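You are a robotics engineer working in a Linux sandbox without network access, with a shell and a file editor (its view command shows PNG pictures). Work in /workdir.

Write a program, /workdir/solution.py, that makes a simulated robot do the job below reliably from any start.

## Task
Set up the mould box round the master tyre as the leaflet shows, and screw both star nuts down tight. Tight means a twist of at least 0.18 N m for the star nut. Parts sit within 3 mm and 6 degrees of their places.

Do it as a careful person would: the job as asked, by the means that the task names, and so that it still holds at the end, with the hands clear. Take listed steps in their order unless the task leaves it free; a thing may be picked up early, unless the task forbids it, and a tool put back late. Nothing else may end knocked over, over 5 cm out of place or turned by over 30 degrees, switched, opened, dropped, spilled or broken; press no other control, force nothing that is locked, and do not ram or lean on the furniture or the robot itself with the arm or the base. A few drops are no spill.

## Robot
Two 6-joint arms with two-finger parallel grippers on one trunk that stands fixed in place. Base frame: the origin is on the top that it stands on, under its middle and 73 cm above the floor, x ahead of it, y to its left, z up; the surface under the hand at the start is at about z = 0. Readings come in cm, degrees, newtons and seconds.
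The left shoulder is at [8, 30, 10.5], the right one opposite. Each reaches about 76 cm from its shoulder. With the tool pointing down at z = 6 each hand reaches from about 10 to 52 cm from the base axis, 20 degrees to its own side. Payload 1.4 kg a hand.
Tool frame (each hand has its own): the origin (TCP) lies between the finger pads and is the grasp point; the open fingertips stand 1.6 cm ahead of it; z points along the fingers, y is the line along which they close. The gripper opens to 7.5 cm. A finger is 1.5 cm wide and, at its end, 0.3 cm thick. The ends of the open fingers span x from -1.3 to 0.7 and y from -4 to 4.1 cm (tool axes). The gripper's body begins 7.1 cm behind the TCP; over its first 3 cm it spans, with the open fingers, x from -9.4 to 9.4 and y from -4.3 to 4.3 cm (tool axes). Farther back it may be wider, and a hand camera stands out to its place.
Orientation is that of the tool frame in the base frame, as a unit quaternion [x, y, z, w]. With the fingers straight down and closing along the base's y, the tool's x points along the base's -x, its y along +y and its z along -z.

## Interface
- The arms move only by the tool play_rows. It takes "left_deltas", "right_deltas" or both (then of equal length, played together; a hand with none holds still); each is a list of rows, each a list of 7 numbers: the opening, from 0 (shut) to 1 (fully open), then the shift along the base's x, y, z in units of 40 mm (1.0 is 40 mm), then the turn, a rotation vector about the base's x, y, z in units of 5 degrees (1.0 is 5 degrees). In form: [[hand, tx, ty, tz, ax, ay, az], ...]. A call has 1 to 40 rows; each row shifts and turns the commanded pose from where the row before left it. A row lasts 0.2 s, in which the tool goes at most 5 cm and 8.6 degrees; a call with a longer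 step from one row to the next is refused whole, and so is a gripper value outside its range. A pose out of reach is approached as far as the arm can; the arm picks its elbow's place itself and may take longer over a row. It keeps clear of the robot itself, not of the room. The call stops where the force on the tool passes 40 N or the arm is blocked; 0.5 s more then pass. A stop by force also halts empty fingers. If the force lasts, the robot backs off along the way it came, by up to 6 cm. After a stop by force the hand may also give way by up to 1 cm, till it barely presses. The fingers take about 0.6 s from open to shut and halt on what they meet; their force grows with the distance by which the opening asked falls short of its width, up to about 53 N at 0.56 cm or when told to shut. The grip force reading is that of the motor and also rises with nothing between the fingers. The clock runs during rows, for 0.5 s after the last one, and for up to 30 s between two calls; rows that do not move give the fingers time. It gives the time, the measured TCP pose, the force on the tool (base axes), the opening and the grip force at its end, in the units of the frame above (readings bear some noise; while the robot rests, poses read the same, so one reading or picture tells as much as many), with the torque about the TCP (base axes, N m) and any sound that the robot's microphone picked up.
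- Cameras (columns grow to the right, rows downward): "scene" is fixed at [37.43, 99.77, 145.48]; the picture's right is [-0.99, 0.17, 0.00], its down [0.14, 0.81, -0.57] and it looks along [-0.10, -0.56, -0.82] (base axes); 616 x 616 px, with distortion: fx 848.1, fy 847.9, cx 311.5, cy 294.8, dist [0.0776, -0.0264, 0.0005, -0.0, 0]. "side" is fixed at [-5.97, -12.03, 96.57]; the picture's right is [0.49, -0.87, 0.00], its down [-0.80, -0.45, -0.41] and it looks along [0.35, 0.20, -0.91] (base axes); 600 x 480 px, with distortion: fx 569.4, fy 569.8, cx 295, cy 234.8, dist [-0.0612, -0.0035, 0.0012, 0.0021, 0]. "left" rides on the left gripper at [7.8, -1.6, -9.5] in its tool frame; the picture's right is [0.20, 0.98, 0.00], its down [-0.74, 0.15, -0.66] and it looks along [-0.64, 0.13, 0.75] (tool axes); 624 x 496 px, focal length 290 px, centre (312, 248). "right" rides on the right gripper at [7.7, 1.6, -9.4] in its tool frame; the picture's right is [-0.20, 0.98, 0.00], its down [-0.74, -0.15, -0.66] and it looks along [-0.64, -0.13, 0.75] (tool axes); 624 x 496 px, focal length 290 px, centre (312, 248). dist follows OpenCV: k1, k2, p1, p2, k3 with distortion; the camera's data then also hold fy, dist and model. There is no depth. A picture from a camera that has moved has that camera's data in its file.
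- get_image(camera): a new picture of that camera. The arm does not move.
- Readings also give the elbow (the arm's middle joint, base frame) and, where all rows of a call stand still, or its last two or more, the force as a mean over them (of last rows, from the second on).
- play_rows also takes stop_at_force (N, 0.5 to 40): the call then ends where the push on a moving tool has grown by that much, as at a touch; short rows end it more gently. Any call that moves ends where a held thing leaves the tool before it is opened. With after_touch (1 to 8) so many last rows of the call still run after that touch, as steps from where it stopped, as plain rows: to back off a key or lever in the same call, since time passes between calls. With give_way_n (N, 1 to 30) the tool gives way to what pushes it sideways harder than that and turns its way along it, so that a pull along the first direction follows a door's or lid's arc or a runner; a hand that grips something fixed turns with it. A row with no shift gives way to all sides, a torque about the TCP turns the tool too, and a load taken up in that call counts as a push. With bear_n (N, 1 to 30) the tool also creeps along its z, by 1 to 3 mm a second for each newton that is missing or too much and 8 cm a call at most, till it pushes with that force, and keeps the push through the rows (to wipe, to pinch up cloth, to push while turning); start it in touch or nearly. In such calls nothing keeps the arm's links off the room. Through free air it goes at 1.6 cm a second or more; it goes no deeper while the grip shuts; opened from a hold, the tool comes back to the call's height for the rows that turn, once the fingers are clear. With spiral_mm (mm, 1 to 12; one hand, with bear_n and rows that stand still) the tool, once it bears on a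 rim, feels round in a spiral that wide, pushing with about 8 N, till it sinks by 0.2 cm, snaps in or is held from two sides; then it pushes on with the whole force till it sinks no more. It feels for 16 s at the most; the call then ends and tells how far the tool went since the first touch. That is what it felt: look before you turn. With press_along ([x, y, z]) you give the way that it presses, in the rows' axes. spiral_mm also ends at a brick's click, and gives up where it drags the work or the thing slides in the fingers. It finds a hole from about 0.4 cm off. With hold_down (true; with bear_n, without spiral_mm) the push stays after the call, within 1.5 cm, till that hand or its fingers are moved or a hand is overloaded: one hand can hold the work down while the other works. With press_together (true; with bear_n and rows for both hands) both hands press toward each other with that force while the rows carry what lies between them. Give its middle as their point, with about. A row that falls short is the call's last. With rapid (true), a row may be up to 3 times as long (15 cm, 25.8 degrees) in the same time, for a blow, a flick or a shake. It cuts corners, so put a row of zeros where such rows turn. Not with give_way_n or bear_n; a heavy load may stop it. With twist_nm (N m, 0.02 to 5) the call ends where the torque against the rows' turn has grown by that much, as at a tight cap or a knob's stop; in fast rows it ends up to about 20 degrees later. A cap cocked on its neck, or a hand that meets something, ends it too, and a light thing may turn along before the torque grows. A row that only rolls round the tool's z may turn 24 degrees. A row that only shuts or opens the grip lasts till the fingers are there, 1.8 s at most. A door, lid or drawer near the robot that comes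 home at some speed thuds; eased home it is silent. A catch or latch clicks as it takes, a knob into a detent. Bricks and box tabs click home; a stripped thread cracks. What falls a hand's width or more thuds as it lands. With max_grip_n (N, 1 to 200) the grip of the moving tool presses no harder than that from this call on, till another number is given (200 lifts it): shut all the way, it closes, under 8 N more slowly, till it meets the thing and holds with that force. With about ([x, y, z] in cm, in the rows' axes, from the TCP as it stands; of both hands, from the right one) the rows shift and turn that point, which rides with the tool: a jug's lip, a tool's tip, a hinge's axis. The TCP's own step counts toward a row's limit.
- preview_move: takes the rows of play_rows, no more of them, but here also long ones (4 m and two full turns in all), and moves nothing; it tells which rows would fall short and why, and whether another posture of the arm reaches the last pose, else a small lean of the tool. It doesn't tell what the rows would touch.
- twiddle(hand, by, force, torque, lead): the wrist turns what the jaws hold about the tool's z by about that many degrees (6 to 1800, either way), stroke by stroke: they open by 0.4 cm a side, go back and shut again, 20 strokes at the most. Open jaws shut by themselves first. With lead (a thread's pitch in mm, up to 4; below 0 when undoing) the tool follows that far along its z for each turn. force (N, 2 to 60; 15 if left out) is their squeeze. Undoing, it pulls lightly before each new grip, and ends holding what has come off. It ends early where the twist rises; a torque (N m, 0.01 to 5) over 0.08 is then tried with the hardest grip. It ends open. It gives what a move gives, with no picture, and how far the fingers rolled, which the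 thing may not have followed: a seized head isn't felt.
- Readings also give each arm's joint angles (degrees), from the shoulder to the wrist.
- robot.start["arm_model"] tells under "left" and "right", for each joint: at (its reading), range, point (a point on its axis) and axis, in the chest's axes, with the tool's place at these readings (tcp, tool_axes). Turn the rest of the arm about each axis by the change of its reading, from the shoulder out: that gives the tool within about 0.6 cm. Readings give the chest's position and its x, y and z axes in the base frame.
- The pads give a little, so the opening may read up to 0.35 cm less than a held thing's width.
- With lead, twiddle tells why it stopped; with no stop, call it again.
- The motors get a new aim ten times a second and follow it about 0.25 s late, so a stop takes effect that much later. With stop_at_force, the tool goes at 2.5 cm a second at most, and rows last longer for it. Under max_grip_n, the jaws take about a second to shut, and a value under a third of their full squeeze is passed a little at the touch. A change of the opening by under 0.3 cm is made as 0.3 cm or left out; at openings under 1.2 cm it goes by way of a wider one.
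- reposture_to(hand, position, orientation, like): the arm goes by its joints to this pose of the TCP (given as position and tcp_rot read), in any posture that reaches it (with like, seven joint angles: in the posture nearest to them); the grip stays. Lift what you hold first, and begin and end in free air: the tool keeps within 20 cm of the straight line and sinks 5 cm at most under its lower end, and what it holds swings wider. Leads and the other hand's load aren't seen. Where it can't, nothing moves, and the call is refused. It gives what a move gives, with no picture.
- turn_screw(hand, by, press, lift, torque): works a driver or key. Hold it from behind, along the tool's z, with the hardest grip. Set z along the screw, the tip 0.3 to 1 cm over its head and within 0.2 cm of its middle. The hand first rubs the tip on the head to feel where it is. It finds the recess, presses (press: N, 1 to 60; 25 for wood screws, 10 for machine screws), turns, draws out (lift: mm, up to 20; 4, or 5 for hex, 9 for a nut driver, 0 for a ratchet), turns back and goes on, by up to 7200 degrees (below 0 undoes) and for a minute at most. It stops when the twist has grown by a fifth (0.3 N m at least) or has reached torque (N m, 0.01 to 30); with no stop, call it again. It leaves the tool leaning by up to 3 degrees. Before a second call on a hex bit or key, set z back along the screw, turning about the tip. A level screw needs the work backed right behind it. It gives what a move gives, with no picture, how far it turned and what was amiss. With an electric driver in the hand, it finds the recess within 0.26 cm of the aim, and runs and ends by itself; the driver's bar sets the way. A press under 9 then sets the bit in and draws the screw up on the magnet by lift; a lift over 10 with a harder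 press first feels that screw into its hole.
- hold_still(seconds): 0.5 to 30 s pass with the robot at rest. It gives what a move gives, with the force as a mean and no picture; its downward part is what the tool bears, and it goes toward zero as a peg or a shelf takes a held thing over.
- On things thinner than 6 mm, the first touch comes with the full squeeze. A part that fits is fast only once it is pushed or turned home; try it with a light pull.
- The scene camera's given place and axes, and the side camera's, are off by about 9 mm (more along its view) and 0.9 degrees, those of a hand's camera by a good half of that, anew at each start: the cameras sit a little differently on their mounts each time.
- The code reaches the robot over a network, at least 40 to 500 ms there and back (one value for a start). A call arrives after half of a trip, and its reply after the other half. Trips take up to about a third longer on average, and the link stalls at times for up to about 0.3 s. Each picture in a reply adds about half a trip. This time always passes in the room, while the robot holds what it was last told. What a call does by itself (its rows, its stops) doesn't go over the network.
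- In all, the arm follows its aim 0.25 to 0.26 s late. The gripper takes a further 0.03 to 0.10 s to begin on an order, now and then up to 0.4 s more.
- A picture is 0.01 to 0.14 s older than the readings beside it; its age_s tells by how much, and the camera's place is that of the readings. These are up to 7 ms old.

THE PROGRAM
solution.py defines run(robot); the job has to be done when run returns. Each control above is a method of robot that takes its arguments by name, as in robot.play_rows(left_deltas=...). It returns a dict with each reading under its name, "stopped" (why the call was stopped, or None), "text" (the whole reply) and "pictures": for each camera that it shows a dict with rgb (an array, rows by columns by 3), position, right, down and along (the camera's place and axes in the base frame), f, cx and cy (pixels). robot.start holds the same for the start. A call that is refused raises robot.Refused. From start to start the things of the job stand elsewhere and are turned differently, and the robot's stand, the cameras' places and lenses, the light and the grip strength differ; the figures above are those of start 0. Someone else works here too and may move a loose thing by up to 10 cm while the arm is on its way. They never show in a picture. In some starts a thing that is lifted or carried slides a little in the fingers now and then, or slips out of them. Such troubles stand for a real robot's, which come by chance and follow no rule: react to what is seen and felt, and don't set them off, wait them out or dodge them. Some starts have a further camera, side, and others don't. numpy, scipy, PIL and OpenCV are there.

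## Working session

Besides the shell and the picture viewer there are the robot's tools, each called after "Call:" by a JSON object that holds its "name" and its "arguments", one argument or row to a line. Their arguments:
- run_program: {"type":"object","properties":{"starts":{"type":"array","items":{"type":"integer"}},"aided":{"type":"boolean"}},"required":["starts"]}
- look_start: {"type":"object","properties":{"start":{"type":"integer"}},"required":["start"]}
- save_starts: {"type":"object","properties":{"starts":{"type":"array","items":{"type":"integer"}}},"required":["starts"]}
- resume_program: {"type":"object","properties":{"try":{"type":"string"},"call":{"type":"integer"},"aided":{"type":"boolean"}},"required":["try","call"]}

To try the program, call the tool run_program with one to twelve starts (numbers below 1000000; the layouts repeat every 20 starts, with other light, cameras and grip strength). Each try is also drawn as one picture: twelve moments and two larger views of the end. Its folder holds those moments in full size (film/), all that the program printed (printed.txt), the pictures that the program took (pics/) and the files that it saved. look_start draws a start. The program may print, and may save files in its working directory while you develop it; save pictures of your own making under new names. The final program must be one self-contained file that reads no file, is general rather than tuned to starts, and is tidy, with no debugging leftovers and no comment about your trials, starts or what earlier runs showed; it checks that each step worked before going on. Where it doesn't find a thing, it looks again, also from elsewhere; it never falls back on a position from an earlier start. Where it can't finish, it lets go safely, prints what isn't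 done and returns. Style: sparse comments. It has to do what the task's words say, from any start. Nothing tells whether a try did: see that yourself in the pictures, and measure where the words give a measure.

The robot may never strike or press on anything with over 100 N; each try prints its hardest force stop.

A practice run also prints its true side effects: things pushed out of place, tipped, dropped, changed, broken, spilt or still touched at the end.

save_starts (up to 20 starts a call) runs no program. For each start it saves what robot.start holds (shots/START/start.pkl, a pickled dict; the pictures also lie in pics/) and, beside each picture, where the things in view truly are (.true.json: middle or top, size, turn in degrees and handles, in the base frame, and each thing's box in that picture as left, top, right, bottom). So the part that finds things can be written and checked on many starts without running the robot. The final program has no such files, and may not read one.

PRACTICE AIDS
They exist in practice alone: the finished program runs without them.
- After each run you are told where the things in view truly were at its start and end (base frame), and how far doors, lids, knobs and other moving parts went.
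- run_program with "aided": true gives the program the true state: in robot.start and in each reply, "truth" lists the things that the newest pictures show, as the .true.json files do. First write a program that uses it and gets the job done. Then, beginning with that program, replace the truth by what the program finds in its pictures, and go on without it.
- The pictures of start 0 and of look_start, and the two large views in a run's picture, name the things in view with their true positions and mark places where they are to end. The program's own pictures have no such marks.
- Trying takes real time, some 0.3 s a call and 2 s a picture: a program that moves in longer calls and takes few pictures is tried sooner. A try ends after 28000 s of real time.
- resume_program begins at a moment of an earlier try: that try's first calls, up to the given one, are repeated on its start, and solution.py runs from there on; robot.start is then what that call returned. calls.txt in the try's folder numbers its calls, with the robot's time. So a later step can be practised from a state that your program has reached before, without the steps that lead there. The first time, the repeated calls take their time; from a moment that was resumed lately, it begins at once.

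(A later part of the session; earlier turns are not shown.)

```bash
cd /workdir; cat src/40_arm.py src/50_plan.py
```

```text
# ---------------------------------------------------------------- an arm

FULL_OPENING = 7.5
EYES = {1: nudge([7.76, -1.626, -9.415, -34.376, -27.923, 74.707]),
        -1: nudge([7.775, 1.615, -9.396, -29.458, -36.265, 96.805])}
FOLDED = np.array([0.0, -20, 105, 78, 90, 0])
BASE, JOINTS, EYE, PASSING = slice(0, 6), slice(6, 12), slice(12, 18), slice(18, 24)
PASSING_DOUBT = spread(0.07, 0.07, 0.07, 0.16, 0.16, 0.16)


class Arm:
    """Its state holds the errors of base, joints and hand camera, and a passing one of the tool."""

    def __init__(self, robot, name):
        self.robot, self.name, self.side = robot, name, 1 if name == 'left' else -1
        self.state = np.r_[-34.0, -5.0, np.zeros(22)]
        self.doubt = spread(5, 9, 0.7, 0.7, 0.7, 2, 0.7, 0.7, 1, 2, 2, 2, 0.32, 0.33, 0.62, 0.35, 0.35, 0.35, *[0] * 6)
        self.doubt[PASSING, PASSING] = PASSING_DOUBT
        self.opening, self.reading, self.load, self.other = FULL_OPENING, None, None, None
        self.home, self.parked, self.mat, self.grip_width = FOLDED, False, None, 0.0
        self.note(robot.start)
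        self.aim = self.reading

    def note(self, reply):
        """Takes over the readings of a reply."""
        rot = Rotation.from_quat(reply[self.name + '_tcp_rot']).as_matrix()
        before, self.reading = self.reading, frame(rot, reply[self.name + '_position'])
        self.joints = solve_joints(self.side, self.reading)
        if np.isnan(self.joints).any():
            self.joints = np.delete(reply[self.name + '_joint angles'], 2)
        self.width, self.torque = reply[self.name + '_gripper_width'], reply[self.name + '_wrist_torque']
        self.force = reply[self.name + '_force']
        if before is not None:
            far, angle = apart(before, self.reading)
            kept = np.ones(24)
            kept[PASSING] = np.exp(-min(far + angle / 2, 0.15) - far / 12 - angle / 25)
            self.state, self.doubt = self.state * kept, self.doubt * np.outer(kept, kept)
            self.doubt[PASSING, PASSING] += (1 - kept[-1] ** 2) * PASSING_DOUBT

    def tool_at(self, joints, state=None):
        state = self.state if state is None else state
        return nudge(state[BASE]) @ links(self.side, joints + state[JOINTS])[-1] @ nudge(state[PASSING])

    def joints_for(self, tool):
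        joints = solve_joints(self.side, inv(self.base) @ tool @ inv(nudge(self.state[PASSING])))
        return joints - self.state[JOINTS]

    def room(self, tool):
        return joint_room(self.joints_for(tool))

    @property
    def tool(self):
        return self.tool_at(self.joints)

    @property
    def base(self):
        return nudge(self.state[BASE])

    @property
    def eye(self):
        return EYES[self.side] @ nudge(self.state[EYE])

    def camera_at(self, state):
        return self.tool_at(self.joints, state) @ EYES[self.side] @ nudge(state[EYE])

    def held(self, tool):
        return [(self.load.shape, tool @ self.load.in_hand)] if self.load else []

    def body(self, tool=None, width=None):
        """The gripper and what it holds."""
        tool = self.tool if tool is None else tool
        return gripper(self.side, tool, self.width if width is None else width) + self.held(tool)

    def limbs(self, joints=None):
        frames = links(self.side, self.joints if joints is None else joints)
        return [(limb, self.base @ pose) for limb, pose in zip(LIMBS, frames)]

    def whole(self, joints=None):
        joints = self.joints if joints is None else joints
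        return self.body(self.tool_at(joints)) + self.limbs(joints)

    def blockers(self):
        """What the robot itself puts in the view of the hand's camera."""
        other = self.other
        return [*fingers(self.tool, self.width), (RAIL, self.tool), *gripper(other.side, other.tool, other.width), *other.limbs()]

    def elbow_room(self, joints, others):
        """The room between this arm and itself, the walls and the pieces of the other arm."""
        palm, limbs = (PALMS[self.side], self.tool_at(joints)), self.limbs(joints)
        return min(gap([palm], [limbs[0], (MOUNTS, self.base)], 2.0), gap([palm, *limbs], [(ROOM, STILL)], 2.0),
                   gap([palm, *limbs[1:]], others, 4.0) - 2)

    def fits(self, tool, margin):
        """Whether the arm has room at a pose while the other one is parked."""
        return self.elbow_room(self.joints_for(tool), self.other.whole(self.other.home)) > margin

    # Calibration

    def picture(self):
        shot = Shot(self.robot.get_image(camera=self.name)['pictures'][self.name], self.eye, [])
        self.renew(shot)
        return shot

    def absorb(self, slope, fit):
        """Updates the state from a fit whose step depends on it by the slope."""
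        gain = self.doubt @ slope.T @ np.linalg.inv(fit.doubt)
        self.state = self.state + gain @ fit.step
        self.doubt = self.doubt + gain @ (fit.left - fit.doubt) @ gain.T

    def find_fingers(self, shot):
        """Calibrates the camera's place on the hand from the fingers' outline."""
        slope = -np.eye(24)[EYE]
        shot.camera, shot.blockers = self.eye, []
        fit = Fit(make_jaws(self.width), np.eye(4), self.eye, slope @ self.doubt @ slope.T, [shot])
        fit.solve(5000 if self.doubt[EYE, EYE][2, 2] > 0.05 else 0, 8, (12, 9, 6, 4, 3, 2, 1.5))
        if fit.share > 0.7:
            fit.left = np.linalg.inv(0.3 * np.linalg.inv(fit.left) + 0.7 * np.linalg.inv(fit.doubt))
            self.absorb(slope, fit)
        self.renew(shot)
        return fit.share > 0.7

    def renew(self, shot):
        shot.camera, shot.blockers = self.tool @ self.eye, self.blockers()
        shot.blockers += self.held(self.tool) + self.other.held(self.other.tool)

    def find_board(self, shot, board, things):
        """Calibrates the arm from what the picture shows of the board."""
        slope = np.array([offset(inv(self.camera_at(self.state + 0.01 * e)) @ shot.camera) for e in np.eye(24)]).T / 0.01
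        for widening in (0, 30):
            wider = self.doubt.copy()
            wider[PASSING, PASSING] += widening * PASSING_DOUBT
            doubt = slope @ wider @ slope.T
            vague = np.sqrt(np.trace(doubt[:3, :3]) + 0.12 * np.trace(doubt[3:, 3:]))
            fit = Fit(board, STILL, shot.camera, doubt, [shot], things)
            if vague > 4:
                fit.solve(30000, 12, (9, 7, 5, 3.5, 2.5, 2, 1.5, 1.5))
            elif vague > 0.5:
                fit.solve(int(4000 * vague), 4 + vague, (9, 7, 5, 4, 3, 2.5, 2, 1.5))
            else:
                fit.solve(0, reaches=(6, 4, 3, 2.5, 2, 1.5))
            certain = fit.share > 0.65 and fit.found > (120 if vague > 1 else 60)
            shot.located = fit.strain < 40 and (certain or vague < 0.5 and fit.judged < 25 and fit.found > 50)
            if shot.located or vague > 2:
                break
        if shot.located:
            fit.left = np.linalg.inv(0.4 * np.linalg.inv(fit.left) + 0.6 * np.linalg.inv(fit.doubt))
            camera, self.doubt = inv(fit.pose) @ shot.camera, wider
            self.absorb(slope, fit)
            gain = self.doubt @ slope.T @ np.linalg.inv(slope @ self.doubt @ slope.T)
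            for _ in range(2):
                self.state += gain @ offset(inv(camera) @ self.camera_at(self.state))
            self.renew(shot)
            colour = shot.mat_colour([(board, STILL), *things])
            self.mat = self.mat if colour is None else colour
        shot.mat = self.mat
        shot.fit, shot.vague = fit, vague
        return shot.located

    # Motion

    def play(self, poses, **options):
        """Takes the aim of the tool's reading through the poses; tells why it was stopped, if it was."""
        rows, self.parked = [], False
        for pose in poses:
            spin = Rotation.from_matrix(pose[:3, :3] @ self.aim[:3, :3].T).as_rotvec(degrees=True)
            step = (pose - self.aim)[:3, 3]
            count = int(max(np.linalg.norm(step) / 4.5, np.linalg.norm(spin) / 8.3)) + 1
            rows += [np.r_[self.opening / FULL_OPENING, step / 4 / count, spin / 5 / count].tolist()] * count
            self.aim = pose
        for first in range(0, len(rows), 40):
            reply = self.robot.play_rows(**{self.name + '_deltas': rows[first:first + 40]}, **options)
            self.note(reply)
            self.other.note(reply)
            if reply['stopped']:
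                self.aim = self.reading
            if self.load and self.width < 0.5 * self.grip_width:
                part, self.load = self.load, None
                part.pose = self.tool @ part.in_hand
                part.lose()
                raise Trouble(f'the {part.kind.name} left the fingers')
            if reply['stopped']:
                return reply['stopped']
        return None

    def follow(self, poses):
        stopped = self.play(poses)
        if stopped:
            raise Trouble(stopped)

    def reading_for(self, tool):
        joints = self.joints_for(tool)
        if joint_room(joints) < -1:
            raise Trouble('a pose is out of reach')
        return links(self.side, joints)[-1]

    @property
    def aimed(self):
        return self.tool_at(solve_joints(self.side, self.aim))

    def slide(self, tool, pace=1.0, free=True):
        """Moves in a straight line by pace cm a row. In free air this also makes up for the arm's lag."""
        self.aim = self.reading if free else self.aim
        start = self.aimed
        far, angle = apart(start, tool)
        count = max(1, int(np.ceil(max(far / pace, angle / min(6, 4 * pace)))))
        self.follow([self.reading_for(blend(start, tool, (i + 1) / count)) for i in range(count)])

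    def steer(self, tool, point, step, gain=0.65):
        """Shifts the aim by a step and takes up part of the error of a point in the tool across that step."""
        miss = carry(tool, point) - carry(self.tool, point)
        miss -= unit(step) * (miss @ unit(step))
        spin = nudge(np.r_[0, 0, 0, 0.75 * gain * offset(tool @ inv(self.tool))[3:]])
        self.follow([self.reading_for(shift(*(step + gain * miss)) @ about(carry(self.aimed, point), spin) @ self.aimed)])

    def close_in(self, tool, point=(0, 0, 0), up=UP, within=0.07, stride=0.2):
        """Comes down on a pose in free air, in steps that each correct the last one."""
        self.aim = self.reading
        for _ in range(12):
            miss = carry(self.tool, point) - carry(tool, point)
            height = miss @ up
            true = np.linalg.norm(miss - height * up) < within and apart(self.tool, tool)[1] < 6 * within
            if true and abs(height) < 0.12 or (self.tool - self.aimed)[:3, 3] @ up > 0.55:
                break
            self.steer(tool, point, -up * (np.clip(0.8 * height, -stride, stride) + 1e-4))

    def sweep(self, corners):
        """The joint angles on straight lines through the corners, about 2.5 cm apart."""
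        path = []
        for a, b in zip(corners, corners[1:]):
            far, angle = apart(links(self.side, a)[-1], links(self.side, b)[-1])
            count = int(max(abs(b - a).max() / 5, far / 2.5, angle / 6)) + 1
            path += [a + (b - a) * (i + 1) / count for i in range(count)]
        return path

    def raised(self, joints, height):
        return np.clip(self.joints_for(shift(z=height) @ self.tool_at(joints)), JOINT_LOW + 1, JOINT_HIGH - 1)

    def route(self, goal, things):
        """A path of joint angles that keeps clear of the things."""
        others = self.other.whole()

        def clearance(joints):
            return min(gap(self.body(self.tool_at(joints)), things + others, 2.0), self.elbow_room(joints, others))

        ends = [(self.tool_at(joints), clearance(joints)) for joints in (self.joints, goal)]

        def is_clear(joints, margin):
            tool = self.tool_at(joints)
            return clearance(joints) > min(margin, *(free - 0.25 + 0.05 * apart(tool, end)[0] for end, free in ends))

        for margin, detour in itertools.product((1.9, 0.7), ([], [np.r_[(self.joints[0] + goal[0]) / 2, FOLDED[1:]]])):
            for heights in sorted(itertools.product((0, 3, 6, 10, 15), repeat=2), key=sum):
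                first, last = ([self.raised(end, h)] if h else [] for end, h in zip((self.joints, goal), heights))
                if not np.isnan(first + last).any():
                    path = self.sweep([self.joints, *first, *detour, *last, goal])
                    between = [(a + b) / 2 for a, b in zip([self.joints, *path], path)]
                    if all(is_clear(joints, margin) for joints in path + between):
                        return path
        raise NoWay('no free way for the arm')

    def travel(self, goal, things):
        """Goes to a pose, or to joint angles, round the things."""
        goal = self.joints_for(goal) if goal.ndim == 2 else goal
        if joint_room(goal) < 0:
            raise Trouble('a pose is out of reach')
        self.aim = self.reading
        self.follow([links(self.side, joints)[-1] for joints in self.route(goal, things)])
        if apart(self.tool, self.tool_at(goal))[0] > 2.5:
            raise Trouble('the arm did not get there')

    def set_opening(self, width, **options):
        self.opening = float(np.clip(width, 0, FULL_OPENING))
        self.play([self.aim], **options)


# ---------------------------------------------------------------- choosing arm, grasp and stopovers

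Move = collections.namedtuple('Move', 'arm grasp start seat end')
LEAST_GAPE, STOPOVER_COST = 0.7, 6.0


def way_out(tool):
    """The most upward direction in which the fingers slide off what lies between them."""
    return unit(UP - tool[:3, 1] * tool[2, 1])


def finger_room(arm, tool, width, things):
    return min(gap(gripper(arm.side, shift(*height * way_out(tool)) @ tool, width), things, 1.0) for height in (0, 1.2, 3))


class Planner:
    """Finds the cheapest chain of moves that brings a part to a seat.

    Costs are first guessed for all grasps at once, then checked for those that the best chain uses.
    """

    def __init__(self, arms, part, things):
        self.arms, self.part, self.grasps = arms, part, list(part.kind.grasps)
        self.things = [(shape, shift(z=-0.3) if shape is GROUND else pose) for shape, pose in things]
        self.holder = next((arm for arm in arms if arm.load is part), None)
        if self.holder:
            self.grasps.append(Grasp(inv(part.in_hand), self.holder.grip_width + 0.05, 0))
        self.costs, self.checked = {}, set()

    def guess(self, seat):
        tools = seat.variants[:, None] @ np.array([grasp.pose for grasp in self.grasps])
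        lean, slant = np.degrees(np.arccos(np.clip(-tools[..., 2, 2], -1, 1))), abs(tools[..., 2, 1])
        cost = (lean / 30) ** 2 + 8 * slant ** 2 + [grasp.cost / 2 for grasp in self.grasps]
        cost[seat.resting:] += 1
        widths = np.broadcast_to([grasp.width + LEAST_GAPE for grasp in self.grasps], cost.shape)
        costs = np.full((len(tools), len(self.arms), len(self.grasps)), np.inf)
        usable = np.nonzero((lean < 66) & (slant < 0.6))
        tools, cost, widths = tools[usable], cost[usable], widths[usable]
        fingers = np.hstack([carry_all(tools, FINGERS[s].corners) + (s * widths / 2)[:, None, None] * tools[:, None, :3, 1]
                             for s in (1, -1)])
        cost[(fingers[..., 2] - ground_under(fingers)).min(1, initial=1) < -0.12] = np.inf
        for i, arm in enumerate(self.arms):
            room = np.minimum(arm.room(tools), arm.room(shift(z=max((2.5, *seat.gates)) + 1.8) @ tools))
            palm = carry_all(tools, PALMS[arm.side].corners)
            free = (room > 2.5) & ((palm[..., 2] - ground_under(palm)).min(1, initial=1) > 0.4)
            failed = sum(4 * np.exp(-np.square((tools - tool) * (3, 3, 3, 0.5)).sum((1, 2)))
                         for who, tool in self.part.failures if who is arm)
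            costs[usable[0], i, usable[1]] = np.where(free, cost + failed + 6 / np.maximum(room, 1), np.inf)
        return costs

    def check(self, arm, grasp, pose):
        tool = pose @ grasp.pose
        room = finger_room(arm, tool, grasp.width + LEAST_GAPE, self.things)
        if room < 0.04 or not arm.fits(tool, 0.5):
            return np.inf
        if gap(gripper(arm.side, tool, grasp.width + 0.5), [(self.part.shape, pose)], 0.1) < 0.03:
            return np.inf
        return 0.3 / room - 0.3

    def best_chain(self, seats, put, take):
        """The cost and the legs (seat, arm, grasp), taking and putting in turn, from seats[0] to seats[1]."""
        holding, lying = [put[1]], []
        for _ in range(3 if len(seats) > 2 else 0):
            lying.append((take[2:] + holding[-1]).min((1, 2)) + STOPOVER_COST)
            holding.append(np.minimum(put[1], (put[2:] + lying[-1][:, None, None]).min(0)))
        legs, here, total = [], 0, (take[0] + holding[-1]).min()
        while here != 1 and total < np.inf:
            onward = holding.pop()
            arm, grasp = np.unravel_index((take[here] + onward).argmin(), onward.shape)
            legs.append((here, arm, grasp))
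            here = 1 if onward[arm, grasp] == put[1, arm, grasp] else 2 + (put[2:, arm, grasp] + lying.pop()).argmin()
            legs.append((here, arm, grasp))
        return total, legs

    def search(self, seats, limit):
        costs = [self.costs[seat] if seat in self.costs else self.costs.setdefault(seat, self.guess(seat)) for seat in seats]
        put = np.array([cost.min(0) for cost in costs])
        take = np.array([cost[:seat.resting].min(0) for seat, cost in zip(seats, costs)])
        if self.holder:
            take[0], take[:, :, -1] = np.inf, np.inf
            take[0, self.arms.index(self.holder), -1] = 0
        for _ in range(4000):
            total, legs = self.best_chain(seats, put, take)
            if total >= limit:
                break
            poses = []
            for leg, (i, arm, grasp) in enumerate(legs):
                seat, cost = seats[i], costs[i][:, arm, grasp]
                variant = cost[:len(cost) if leg % 2 else seat.resting].argmin()
                poses.append(seat.variants[variant])
                if (seat, variant, arm, grasp) not in self.checked and (leg or not self.holder):
                    self.checked.add((seat, variant, arm, grasp))
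                    extra = self.check(self.arms[arm], self.grasps[grasp], poses[-1])
                    cost[variant] += extra
                    put[i, arm, grasp] = cost.min()
                    take[i, arm, grasp] = max(take[i, arm, grasp], cost[:seat.resting].min())
                    if extra > 0.02:
                        break
            else:
                return Move(self.arms[legs[0][1]], self.grasps[legs[0][2]], poses[0], seats[legs[1][0]], poses[1])
        return None

    def first_move(self, goal, stopovers=list):
        seats = [Seat(self.part.kind, self.part.pose), goal]
        move = self.search(seats, 1.5 * STOPOVER_COST) or self.search(seats + stopovers(), 80)
        if move is None:
            raise Trouble(f'no way to move the {self.part.kind.name}')
        return move
```

```bash
cd /workdir; cat src/60_bench.py
```

```text
# ---------------------------------------------------------------- the bench and what lies on it

LOOKOUTS = [(-10, -22), (9, -24), (-10, 20), (9, 24), (-8, -38), (12, -38), (-12, 0), (8, 0), (-8, 38), (12, 38),
            (19, -28), (19, 28), (-18, -14), (-18, 14), (2, -46), (2, 46)]
SLOTS = {kind: [shift(x, y, MAT_TOP) @ turn('z', 90) for x in RACK_SLOTS]
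         for kind, y in ((LONGS.name, LONG_RACK_Y), (SHORTS.name, SHORT_RACK_Y))}
UPRIGHT = shift(z=WALL_HEIGHT / 2)


class Bench:
    """Knows where things are, and moves the arms to look at them."""

    def __init__(self, robot):
        self.robot, self.arms = robot, [Arm(robot, 'left'), Arm(robot, 'right')]
        self.arms[0].other, self.arms[1].other = self.arms[::-1]
        self.parts = [Part(kind) for kind in (TYRES, BARS, NUTS, NUTS)]
        self.parts += [Part(kind, slot @ UPRIGHT) for kind in (LONGS, SHORTS) for slot in SLOTS[kind.name]]
        self.leaflet = [(LEAFLET, shift(16.2, y)) for y in (-7, 7)]
        self.plate, self.board, self.surveyed = STILL, BOARD, False

    def lying(self, but=None):
        return [(part.shape, part.pose) for part in self.parts
                if part.pose is not None and part.in_hand is None and part is not but]

    def around(self, but=None):
        return [(self.board, STILL), *self.lying(but)]

    def obstacles(self, but=None):
        return [*self.around(but), (GROUND, STILL), (SUPPLIES, STILL), *self.leaflet]

    def go(self, arm, goal):
        if not arm.other.parked:
            self.park(arm.other)
        arm.travel(goal, self.obstacles() + [(MOUNTS, arm.base)])

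    def park(self, arm):
        arm.travel(arm.home, self.obstacles() + [(MOUNTS, arm.base)])
        arm.parked = True

    def look(self, arm):
        shot = arm.picture()
        arm.find_board(shot, self.board, self.lying())
        return shot

    def observe(self, point, distance, earlier=(), arms=None):
        """Takes a picture of a point, from another side than the earlier pictures."""
        views = list(itertools.product(range(0, 360, 15), (-15, 0, 15, 30, 45)))
        tools = np.array([shift(*point) @ pointing(yaw, lean) @ shift(z=-distance) for yaw, lean in views])
        options = []
        for arm in arms or [arm for arm in self.arms if not arm.load]:
            room, eyes = arm.room(tools), (tools @ arm.eye)[:, :3, 3]
            cost = (np.array(views)[:, 1] / 25) ** 2 + 12 / np.maximum(room, 1) + arm.parked
            cost += np.square(arm.joints_for(tools) - arm.joints).sum(1) / 120 ** 2
            cost += sum(5 * np.exp(-np.square(eyes - shot.camera[:3, 3]).sum(1) / 80) for shot in earlier)
            options += [(cost[i], arm, tools[i]) for i in np.flatnonzero(room > 4)]
        for _, arm, tool in sorted(options, key=lambda option: option[0]):
            if gap(arm.body(tool, FULL_OPENING), self.obstacles(), 2.0) > 1.9 and arm.fits(tool, 1.9):
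                arm.opening = FULL_OPENING
                with contextlib.suppress(NoWay):
                    self.go(arm, tool)
                    return self.look(arm)
        return None

    def post_watcher(self, holder, goal):
        """Brings the other hand's camera to face a held wall, which the holder's own sees only edge on."""
        arm, here = holder.other, holder.tool @ holder.load.in_hand
        views = np.array(list(itertools.product(range(0, 360, 20), range(-30, 61, 15), range(-60, 61, 15), (13, 17, 21, 25))))
        point = (here[:3, 3] + goal[:3, 3]) / 2
        tools = np.array([shift(*point) @ pointing(yaw, lean) @ turn('x', sway) @ shift(z=-far) for yaw, lean, sway, far in views])
        room, sights = arm.room(tools), (tools @ arm.eye)[:, :3, 3] - point
        facing, height = abs(unit(sights) @ here[:3, 1]), unit(sights)[:, 2]
        cost = 10 * (0.8 - facing) ** 2 + 10 * (0.55 - height) ** 2 + np.linalg.norm(sights, axis=1) / 10 + 8 / np.maximum(room, 1)
        others = holder.whole() + holder.whole(holder.joints_for(goal @ inv(holder.load.in_hand)))
        arm.opening, things = FULL_OPENING, self.obstacles()
        for i in sorted(np.flatnonzero((room > 4) & (facing > 0.35) & (height > 0.3)), key=cost.__getitem__)[:600]:
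            body = arm.body(tools[i], FULL_OPENING)
            if gap(body, things, 2.0) > 1.9 and gap(body, others, 3.0) > 2.9 and arm.elbow_room(arm.joints_for(tools[i]), others) > 1.9:
                with contextlib.suppress(NoWay):
                    return arm.travel(tools[i], things + [(MOUNTS, arm.base)])
        return None

    def calibrate(self):
        """Finds the cameras' places on the hands and the board's place before each arm."""
        for arm in self.arms:
            arm.find_fingers(Shot(self.robot.start['pictures'][arm.name], arm.eye, []))
            arm.slide(shift(-3, 0, 3) @ arm.tool, 2)
        first, shots = self.arms[0], []
        for arm, (y, yaw) in itertools.product(self.arms * 2, ((12, -15), (6, -40), (18, -30), (2, -10))):
            self.go(arm, arm.base @ shift(25, y * arm.side, 18) @ pointing(yaw * arm.side, 5))
            if self.look(arm).located:
                first = arm
                break
        else:
            raise Trouble('the board was not found')
        first.other.state[BASE] = first.state[BASE]
        first.other.doubt[BASE, BASE] = spread(1, 1, 0.7, 0.7, 0.7, 2)
        for arm in (first, first.other):
            seen = []
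            while sum(shot.located for shot in seen) < 3:
                shot = self.observe((-2, 3 * arm.side, PLATE_TOP), 14, seen, [arm])
                if shot is None or len(seen) > 8:
                    raise Trouble(f'the {arm.name} arm could not be calibrated')
                seen.append(shot)
            arm.find_fingers(arm.picture())
            homes = (np.r_[heading, FOLDED[1:]] for heading in range(-35, 0, 5))
            arm.home = next((home for home in homes if gap(arm.whole(home), [(ROOM, STILL)]) > 3), FOLDED)
            shots += [shot for shot in seen if shot.located]
        return shots

    def find_leaflet(self, shots):
        fits = [Fit(LEAFLET, shift(16.6, y), shift(16.6, y), spread(0.5, 1, 0.05, 0.05, 0.3, 1.5), shots, self.around())
                .solve(0, reaches=(12, 8, 5, 3, 2)) for y in range(-8, 9, 2)]
        best = max(fits, key=lambda fit: fit.found)
        if best.share > 0.3:
            self.leaflet = [(LEAFLET, best.pose)]

    def blobs(self, shot, kind):
        scenery = [*self.leaflet, (SUPPLIES, STILL), *((MOUNTS, arm.base) for arm in self.arms)]
        return [] if shot is None or shot.mat is None else find_blobs(shot, kind, scenery, self.lying())

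    def identify(self, part, blob):
        """Has a closer look at a blob and takes it for the part if the part's shape fits."""
        close = self.blobs(self.observe(blob.where, 5 + part.shape.radius, [blob.shot]), part.kind)
        close = [other for other in close if np.linalg.norm(other.where - blob.where) < 2 + 0.7 * part.shape.radius]
        if close:
            nearest = min(close, key=lambda other: np.linalg.norm(other.where - blob.where))
            fit = fit_blobs(part.kind, [blob, nearest], self.around())
            if fit.share > 0.5 and fit.found > 35:
                part.pose = fit.pose

    def search(self, wanted, lookouts, rounds=1):
        """Looks from one place after another until the wanted parts are found; gives the pictures."""
        shots = []
        for _ in range(rounds):
            tried = []
            for x, y in lookouts:
                if all(part.pose is not None for part in wanted):
                    return shots
                shot = self.observe((x, y, MAT_TOP), 16, shots)
                shots += [shot] if shot else []
                for part in self.parts:
                    for blob in self.blobs(shot, part.kind) if part.pose is None else []:
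                        if part.pose is None and all(kind is not part.kind or np.linalg.norm(where - blob.where) > 2
                                                     for kind, where in tried):
                            tried.append((part.kind, blob.where))
                            self.identify(part, blob)
        return shots

    def survey(self):
        shots = self.calibrate() + self.search(self.parts, LOOKOUTS[:10])
        self.find_leaflet([shot for shot in shots if shot.located])
        self.surveyed = True

    def find(self, part):
        near = np.zeros(2) if part.last_seen is None else part.last_seen[:2]
        self.search([part], sorted([near, *LOOKOUTS], key=lambda spot: np.linalg.norm(spot - near)), 2)
        if part.pose is None:
            raise Trouble(f'the {part.kind.name} was not found')

    def locate(self, part, shot):
        """Brings a lying part's pose up to date; tells whether it is still about there."""
        guesses = levelled(part.kind, part.pose), part.pose
        doubts = (0.3, 0.3, 0.08, 0.3, 0.3, 12 / part.shape.radius), (0.4, 0.4, 0.3, 5, 5, 15 / part.shape.radius)
        if apart(*guesses)[1] > 8:
            guesses, doubts = (part.pose, part.pose), ((0.2, 0.2, 0.15, 2, 2, 3), doubts[1])
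        fit = refit(part.shape, guesses, shift(*part.pose[:3, 3]), doubts, [shot], self.around(part))
        if fit.share > 0.4 and fit.found > 25:
            part.pose = fit.pose
        return part.pose is fit.pose

    def check_hold(self, arm):
        """Looks how the held part sits in the fingers, with the other hand's camera too if that is watching."""
        part, shots = arm.load, []
        for viewer in [arm] if arm.other.parked else [arm.other, arm]:
            shots.append(self.look(viewer))
            shots[-1].blockers = viewer.blockers()
        sure = 0.05 * len(shots)
        doubts = (sure, 0.03, sure, 0.25, 6 * sure, 0.4), (0.4, 0.03, 0.4, 0.25, 7, 0.4)
        fit = refit(part.shape, [arm.tool @ part.clamped(part.in_hand)] * 2, arm.tool, doubts, shots, self.around())
        if fit.share > 0.4:
            part.in_hand = inv(arm.tool) @ fit.pose

    def follow_plate(self, shots):
        """Measures the base plate against the mat; gives how it has moved, if it has."""
        views = []
        for shot in shots:
            doubt = spread(0.25, 0.25, 0.25, 0.5, 0.5, 0.5)
            fit = Fit(MAT, STILL, shot.camera, doubt, [shot], [(PLATE, self.plate), *self.lying()]).solve(reaches=(7, 4, 4, 3, 2, 1.5))
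            views.append(copy.copy(shot))
            views[-1].camera = inv(fit.pose) @ shot.camera
        fit = Fit(PLATE, self.plate, self.plate, spread(0.7, 0.7, 0.01, 0.01, 0.01, 5), views, self.lying()).solve(3000, 6)
        far, angle = apart(self.plate, fit.pose)
        if fit.share < 0.6 or far < 0.12 and angle < 0.6:
            return None
        move = fit.pose @ inv(self.plate)
        self.plate, self.board = fit.pose, make_board(fit.pose)
        return move

    def stopovers(self, part):
        """Places where the part can be put down to be taken again."""
        kind, radius = part.kind, part.shape.radius
        if kind.name in SLOTS:
            on_end = shift(z=part.shape.corners[:, 0].max()) @ ON_END
            poses = [slot @ on_end for slots in SLOTS.values() for slot in slots] + [slot @ UPRIGHT for slot in SLOTS[kind.name]]
            return [Seat(kind, pose, (RACK_TOP - MAT_TOP,)) for pose in poses if gap([(part.shape, pose)], self.lying(part)) > 1]
        ways = {TYRES.name: [STILL], BARS.name: [turn('z', angle) for angle in range(0, 180, 45)]}.get(
            kind.name, [turn('z', angle) for angle in (0, 20, 40)] + [turn('z', angle) @ ON_END for angle in range(0, 360, 30)])
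        seats, spots = [], []
        for x, y in sorted(itertools.product(range(-12, 13, 2), range(-34, 35, 2)), key=lambda spot: np.hypot(spot[0] + 4, spot[1])):
            if len(spots) < 12 and all(np.hypot(x - a, y - b) > 5 for a, b in spots):
                poses = [shift(x, y, MAT_TOP - carry(way, part.shape.corners)[:, 2].min()) @ way for way in ways]
                free = (pose for pose in poses[:4] if gap([(part.shape, pose)], self.around(part), 2.7) > (2.6 if radius < 3 else 1))
                poses = poses if kind is NUTS and next(free, None) is not None else list(free) * (kind is not NUTS)
                spots += [(x, y)] if poses else []
                seats += [Seat(kind, pose, tilts=(20, -20) if radius < 3 else ()) for pose in poses]
        return seats
```

```bash
cd /workdir; cat src/70_job.py
```

```text
# ---------------------------------------------------------------- the job

GRIP, HARD_GRIP = 30, 50
NUT_SEAT, PILOT = GROOVE_FLOOR + WALL_HEIGHT + BAR_THICK + 0.8, 0.7
PITCH, TWIST = 0.1, 0.42
RETRIES = [(0, 0), (0, 0), (0.14, 0), (-0.14, 0), (0, 0.13), (0, -0.13)]


class Job(Bench):

    def __init__(self, robot):
        super().__init__(robot)
        wall, groove = shift(z=GROOVE_FLOOR) @ UPRIGHT, PLATE_TOP - GROOVE_FLOOR
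        self.stages = [
            [Seat(TYRES, shift(z=COLLAR_TOP + 0.85), (PIN_TOP - COLLAR_TOP,))],
            [Seat(LONGS, shift(x) @ wall @ turn('z', 90), (groove,)) for x in (GROOVE_X, -GROOVE_X)],
            [Seat(SHORTS, shift(y=y) @ wall, (WALL_HEIGHT, groove)) for y in (GROOVE_Y, -GROOVE_Y)],
            [Seat(BARS, wall @ UPRIGHT @ turn('z', 90), (STUD_TOP - GROOVE_FLOOR - WALL_HEIGHT,))],
            [Seat(NUTS, shift(0, y, STUD_TOP + 0.8 - PILOT), (PILOT,), (0, 20, 40)) for y in (STUD_Y, -STUD_Y)]]
        self.seats = sum(self.stages, [])
        self.inspected, self.leaning, self.tight = set(), [], set()

    # Taking and placing

    def gape(self, arm, tool, width, choices):
        """The widest opening round a part that leaves the fingers about as much room as the narrowest."""
        things = [thing for thing in self.around() if gap([thing], [(FINGERS[1], tool)], 0.1) > 0 or thing[0] is self.board]
        rooms = [finger_room(arm, tool, width + gape, things) for gape in choices]
        return width + max(gape for gape, room in zip(choices, rooms) if room >= min(0.45, rooms[0] - 0.05))

    def reach_round(self, arm, part, grasp):
        """Brings the open fingers round a lying part; tells whether it still lay as planned."""
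        planned = part.pose
        tool = planned @ grasp.pose
        arm.opening = min(self.gape(arm, tool, grasp.width, (LEAST_GAPE, 1.1, 1.5, 2.0)), FULL_OPENING)
        for height in (4.2, 2.2):
            above = shift(*height * way_out(tool)) @ tool
            self.go(arm, above) if height > 4 else arm.slide(above)
            if not self.locate(part, self.look(arm)):
                part.lose()
                raise Trouble(f'the {part.kind.name} is not where it was')
            tool = part.pose @ grasp.pose
            if apart(planned, part.pose)[0] > 0.7 or apart(planned, part.pose)[1] > 10:
                return False
        arm.close_in(shift(*1.5 * way_out(tool)) @ tool, up=way_out(tool), within=0.15, stride=0.5)
        arm.close_in(tool, up=way_out(tool), within=0.1, stride=0.45)
        return True

    def withdraw(self, arm, opening):
        arm.slide(arm.tool, free=False)
        arm.set_opening(opening)
        arm.slide(shift(*3.5 * way_out(arm.tool)) @ arm.tool, 0.6, free=False)

    def take(self, part, move):
        arm, grasp, part.pose = move.arm, move.grasp, move.start
        part.failures.append((arm, part.pose @ grasp.pose))
        if not self.reach_round(arm, part, grasp):
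            part.failures.pop()
            return
        opening = arm.opening
        arm.set_opening(0, max_grip_n=GRIP)
        if abs(arm.width + 0.05 - grasp.width) > 0.35:
            self.withdraw(arm, opening)
            part.lose()
            raise Trouble(f'the fingers missed the {part.kind.name}')
        part.grasp = grasp
        part.in_hand = part.clamped(inv(arm.tool) @ part.pose)
        arm.load, arm.grip_width = part, arm.width
        part.failures.pop()
        arm.slide(shift(z=3.3) @ arm.tool, 0.6, free=False)
        self.check_hold(arm)

    def push(self, arm, pose, depth, gain):
        """Lowers the held part toward a pose until it is that high above it, or blocked; gives its height."""
        part = arm.load
        tool, foot = pose @ inv(part.in_hand), carry(inv(pose @ inv(part.in_hand)), self.foot(part, pose))
        for _ in range(40):
            height = (arm.tool - tool)[2, 3]
            if height < depth or (arm.tool - arm.aimed)[2, 3] > 0.55:
                break
            arm.steer(tool, foot, -UP * np.clip(0.5 * (height - depth), 0.18, 0.4), gain)
        return height

    @staticmethod
    def foot(part, pose):
        return np.r_[pose[:2, 3], carry(pose, part.shape.corners)[:, 2].min()]

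    def enter(self, arm, pose, gate):
        """Leads the held part into a guide; tells whether it went in."""
        part = arm.load
        for ahead, aside in RETRIES:
            self.check_hold(arm)
            sight = unit((arm.tool @ arm.eye)[:3, 2] * (1, 1, 0))
            aim = shift(*ahead * sight + aside * np.cross(UP, sight)) @ pose
            tool = aim @ inv(part.in_hand)
            arm.close_in(shift(z=gate + 0.3) @ tool, carry(inv(tool), self.foot(part, aim)))
            if self.push(arm, aim, gate - 0.35, 0.6) < gate - 0.3:
                return True
            arm.slide(shift(z=gate + 0.9) @ tool, 0.4, free=False)
        return False

    def place(self, move):
        arm, seat, pose, part = move.arm, move.seat, move.end, move.arm.load
        part.failures.append((arm, pose @ inv(part.in_hand)))
        top = max((0, *seat.gates))
        self.go(arm, shift(z=top + 1.8) @ pose @ inv(part.in_hand))
        if part.kind.name in SLOTS:
            self.post_watcher(arm, pose)
        self.check_hold(arm)
        if apart(move.grasp.pose, inv(part.in_hand))[0] > 0.3 or apart(move.grasp.pose, inv(part.in_hand))[1] > 4:
            part.failures.pop()
            return
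        arm.slide(shift(z=top + 0.9) @ pose @ inv(part.in_hand), 0.5)
        for gate in seat.gates:
            if self.push(arm, pose, gate + 0.9, 0.6) > gate + 1.1 or not self.enter(arm, pose, gate):
                break
        if self.push(arm, pose, -0.3, 0.4) > 0.3:
            arm.slide(shift(z=top + 1.5) @ pose @ inv(part.in_hand), 0.4, free=False)
            raise Trouble(f'the {part.kind.name} does not go into its place')
        self.let_go(arm)
        part.failures = []
        if seat in self.seats:
            seat.part, part.pose = part, pose
            self.inspected.clear()
        else:
            part.pose = levelled(part.kind, part.pose)

    def let_go(self, arm):
        part = arm.load
        opening = self.gape(arm, arm.tool, arm.grip_width + 0.05, (LEAST_GAPE, 1.1, 1.5))
        part.pose, part.in_hand, arm.load = arm.tool @ part.in_hand, None, None
        self.withdraw(arm, opening)

    def fill(self, seat):
        """Makes the next move toward filling a seat."""
        spare = [part for part in self.parts if part.kind is seat.kind and all(part is not other.part for other in self.seats)]
        part = min(spare, key=lambda part: (part.in_hand is None, part.pose is None, len(part.failures)))
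        if part.pose is None:
            self.find(part)
        move = Planner(self.arms, part, self.obstacles(part)).first_move(seat, lambda: self.stopovers(part))
        self.take(part, move) if part.in_hand is None else self.place(move)

    # Checking

    def inspect(self):
        """Looks from two sides whether the parts placed so far sit well."""
        shots = []
        while sum(shot.located for shot in shots) < 2:
            shot = self.observe(carry(self.plate, (0, 0, GROOVE_FLOOR + WALL_HEIGHT)), 10, shots)
            if shot is None or len(shots) > 7:
                raise Trouble('the box could not be inspected')
            shots.append(shot)
            move = self.follow_plate(shots[-2:]) if len(shots) > 1 else None
            if move is not None:
                for seat in self.seats:
                    seat.move(move)
                for shot in shots:
                    shot.located = False
        shots = [shot for shot in shots if shot.located]
        self.leaning = []
        for seat in [seat for seat in self.seats if seat.part]:
            part, spin = seat.part, 15 if seat.kind is NUTS else 0.4
            guess = part.pose if seat.kind is NUTS else seat.pose
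            doubts = (0.07, 0.07, 0.07, 0.4, 0.4, spin), (0.3, 0.3, 0.4, 5, 5, 2 + spin)
            fit = refit(part.shape, [guess] * 2, shift(*self.foot(part, guess)), doubts, shots, self.around(part))
            far, angle = seat.miss(fit.pose)
            self.inspected.add(seat)
            if seat.kind is NUTS:
                far, angle = np.linalg.norm((fit.pose - seat.pose)[:2, 3]), 0
            if fit.share < 0.35 or far > 0.45 or angle > 9 or seat.kind is not NUTS and fit.pose[2, 3] > guess[2, 3] + 0.25:
                seat.part = None
                self.tight.clear()
                part.pose = fit.pose
                if fit.share < 0.35:
                    part.lose()
            else:
                part.pose = fit.pose
                if seat.kind.name in SLOTS and angle > 2.5:
                    self.leaning.append(seat)

    def straighten(self, seat):
        """Sets a leaning wall upright by closing the fingers round its top."""
        part = seat.part
        self.leaning.remove(seat)
        self.inspected.clear()
        part.pose = seat.pose
        move = Planner(self.arms, part, self.obstacles(part)).first_move(seat)
        arm, tool = move.arm, move.start @ move.grasp.pose
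        arm.opening = opening = self.gape(arm, tool, move.grasp.width, (1.4, 1.8))
        self.go(arm, shift(z=2.5) @ tool)
        self.look(arm)
        arm.close_in(shift(z=1.7) @ tool, within=0.15, stride=0.5)
        arm.close_in(tool, within=0.07, stride=0.45)
        arm.set_opening(move.grasp.width + 0.1)
        self.withdraw(arm, opening)

    # Screwing

    def plan_strokes(self, seat):
        """The arm, the grasp and the falling angles of the longest stroke round a nut."""
        angles, things, options = np.arange(360, -361, -5), self.obstacles(seat.part), []
        for arm, lean in itertools.product(self.arms, (0, 10, 20)):
            grasp = pinches([(0, 0.3, 0)], [lean], 2.42, turn('z', 90))[0]
            tools = np.array([shift(*seat.pose[:2, 3], NUT_SEAT) @ turn('z', angle) @ grasp.pose for angle in angles])
            usable = np.minimum(arm.room(tools), arm.room(shift(z=3) @ tools)) > 4
            for i in np.flatnonzero(usable[:72]):
                usable[i] = usable[i + 72] = gap([(PALMS[arm.side], tools[i])], things, 1.5) > 1 and arm.fits(tools[i], 1)
            runs = [angles[list(run)] for fine, run in itertools.groupby(range(len(angles)), usable.__getitem__) if fine]
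            options += [(min(np.ptp(run), 200) - 3 * lean + arm.room(tools)[np.isin(angles, run)].mean(), arm, grasp, run)
                        for run in runs if np.ptp(run) >= 90]
        if not options:
            raise Trouble('no arm can turn the nut')
        return max(options, key=lambda option: option[0])[1:]

    def measure_nut(self, arm, seat):
        """Updates the height and the angle of a nut on its stud; gives how far it is above the bar."""
        part = seat.part
        for _ in range(2):
            fit = Fit(NUT, part.pose, part.pose, spread(0.04, 0.04, 0.12, 0.3, 0.3, 15), [self.look(arm)], self.around(part))
            if fit.solve(400).share > 0.4:
                angle = np.degrees(np.arctan2(fit.pose[1, 0], fit.pose[0, 0]))
                part.pose = shift(*seat.pose[:2, 3], fit.pose[2, 3]) @ turn('z', angle)
                return fit.pose[2, 3] - NUT_SEAT, angle
        self.inspected.clear()
        raise Trouble('the nut on the stud was not seen')

    def tighten(self, arm, poses):
        """Turns on in small steps till the wrist bears the twist; tells whether it did."""
        high = 0
        for pose in poses:
            stopped = arm.play([pose], twist_nm=0.5)
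            print('step', np.round(offset(inv(arm.reading) @ arm.aim), 2), arm.torque, arm.force, round(arm.width, 2), self.robot.yaws(arm), stopped)
            high = high + 1 if arm.torque[2] > TWIST else 0
            if high > 1 or arm.torque[2] > 1.4 * TWIST or stopped:
                return True
        return False

    def screw(self, seat):
        """Turns a nut down stroke by stroke. It is made tight once the other one is down too."""
        arm, grasp, angles = self.plan_strokes(seat)
        part, opening = seat.part, grasp.width + 1.8
        other = next(other for other in self.stages[-1] if other is not seat)

        def tool_at(angle, rise=0.0):
            return shift(*part.pose[:3, 3] + rise * UP) @ turn('z', angle) @ grasp.pose

        def roll(first, last, step, rise=0.0):
            return [arm.reading_for(tool_at(angle, rise)) for angle in np.linspace(first, last, int(abs(last - first) / step) + 2)]

        arm.opening, here = opening, angles[0] - 30
        self.go(arm, tool_at(here, 2.5))
        self.measure_nut(arm, seat)
        arm.close_in(tool_at(here), within=0.2, stride=0.6)
        for _ in range(36):
            height, angle = self.measure_nut(arm, seat)
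            if height < 0.2 and other.part.pose[2, 3] > NUT_SEAT + 0.35:
                break
            first = angles[0] - (angles[0] - angle) % 60
            arm.follow(roll(here, first, 8))
            arm.close_in(tool_at(first), within=0.1)
            arm.set_opening(0, max_grip_n=HARD_GRIP if height < 0.25 else GRIP)
            if not 2.1 < arm.width < 2.8:
                self.inspected.clear()
                raise Trouble('the fingers missed the nut')
            last = max(angles[-1], first - 200)
            if height > 0.16:
                tight = arm.play(roll(first, last, 8, -0.1), twist_nm=0.3) and False
            else:
                tight = self.tighten(arm, roll(first, last, 4, -0.4))
            here = first + (offset(inv(tool_at((first + last) / 2)) @ arm.tool)[3:] @ grasp.pose[2, :3] + (last - first) / 2)
            part.pose = shift(z=PITCH * (here - first) / 360) @ part.pose @ turn('z', here - first)
            print('stroke', round(height, 2), round(first), last, round(here), tight, arm.torque)
            arm.slide(arm.tool, free=False)
            arm.set_opening(opening)
            if first - here > 40:
                self.tight.discard(other)
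            if tight:
                self.tight.add(seat)
                self.inspected.clear()
                break
        else:
            raise Trouble('the nut does not come down')
        self.withdraw(arm, opening)

    # The order of work

    def next_step(self):
        """The next thing to do, or None when all is done."""
        if not self.surveyed:
            return self.survey
        if self.leaning:
            return lambda: self.straighten(self.leaning[0])
        unchecked = any(seat.part and seat not in self.inspected for seat in self.seats)
        for stage in self.stages:
            empty = [seat for seat in stage if not seat.part]
            if empty:
                return self.inspect if unchecked and len(empty) == len(stage) else lambda: self.fill(empty[0])
        loose = [seat for seat in self.stages[-1] if seat not in self.tight]
        if unchecked and len(loose) != 1:
            return self.inspect
        return (lambda: self.screw(max(loose, key=lambda seat: seat.part.pose[2, 3]))) if loose else None

    def get_clear(self, arm):
        """Frees a hand that a failed step has left among the things."""
        if not arm.load and arm.width > arm.opening + 0.3:
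            arm.slide(arm.tool, free=False)
            arm.set_opening(arm.width + 1)
        if gap(arm.body(), self.around() + [(GROUND, STILL)]) < 1:
            arm.slide(shift(*3 * way_out(arm.tool)) @ arm.tool, 0.5, free=False)

    def put_down(self, arm):
        """Sets a held part on a free spot, or else on what lies below it."""
        part = arm.load
        with contextlib.suppress(Trouble, IndexError):
            seats = self.stopovers(part)
            self.place(Planner(self.arms, part, self.obstacles(part)).first_move(seats[0], lambda: seats[1:]))
        if arm.load:
            self.push(arm, levelled(part.kind, shift(z=-arm.tool[2, 3]) @ arm.tool @ part.in_hand), 0, 0.4)
            self.let_go(arm)

    def attempt(self, step, *arguments):
        try:
            step(*arguments)
        except (Trouble, self.robot.Refused) as trouble:
            print('Trouble:', trouble)
            return False
        return True

    def work(self):
        troubles = 0
        for _ in range(150):
            step = self.next_step()
            if step is None or troubles > 20:
                break
            if not self.attempt(step):
                troubles += 1
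                for arm in self.arms:
                    self.attempt(self.get_clear, arm)
        for arm in self.arms:
            if arm.load:
                self.attempt(self.put_down, arm)
        for arm in self.arms:
            self.attempt(self.park, arm)
        undone = [f'a {seat.kind.name} is not in place' for seat in self.seats if not seat.part]
        undone += ['a nut is not tight' for seat in self.stages[-1] if seat not in self.tight]
        undone += ['the box has not passed its last check'] * (not undone and self.next_step() is not None)
        print('Not done: ' + '; '.join(undone) if undone else 'The box is built and both nuts are tight.')


def run(robot):
    Job(robot).work()
```

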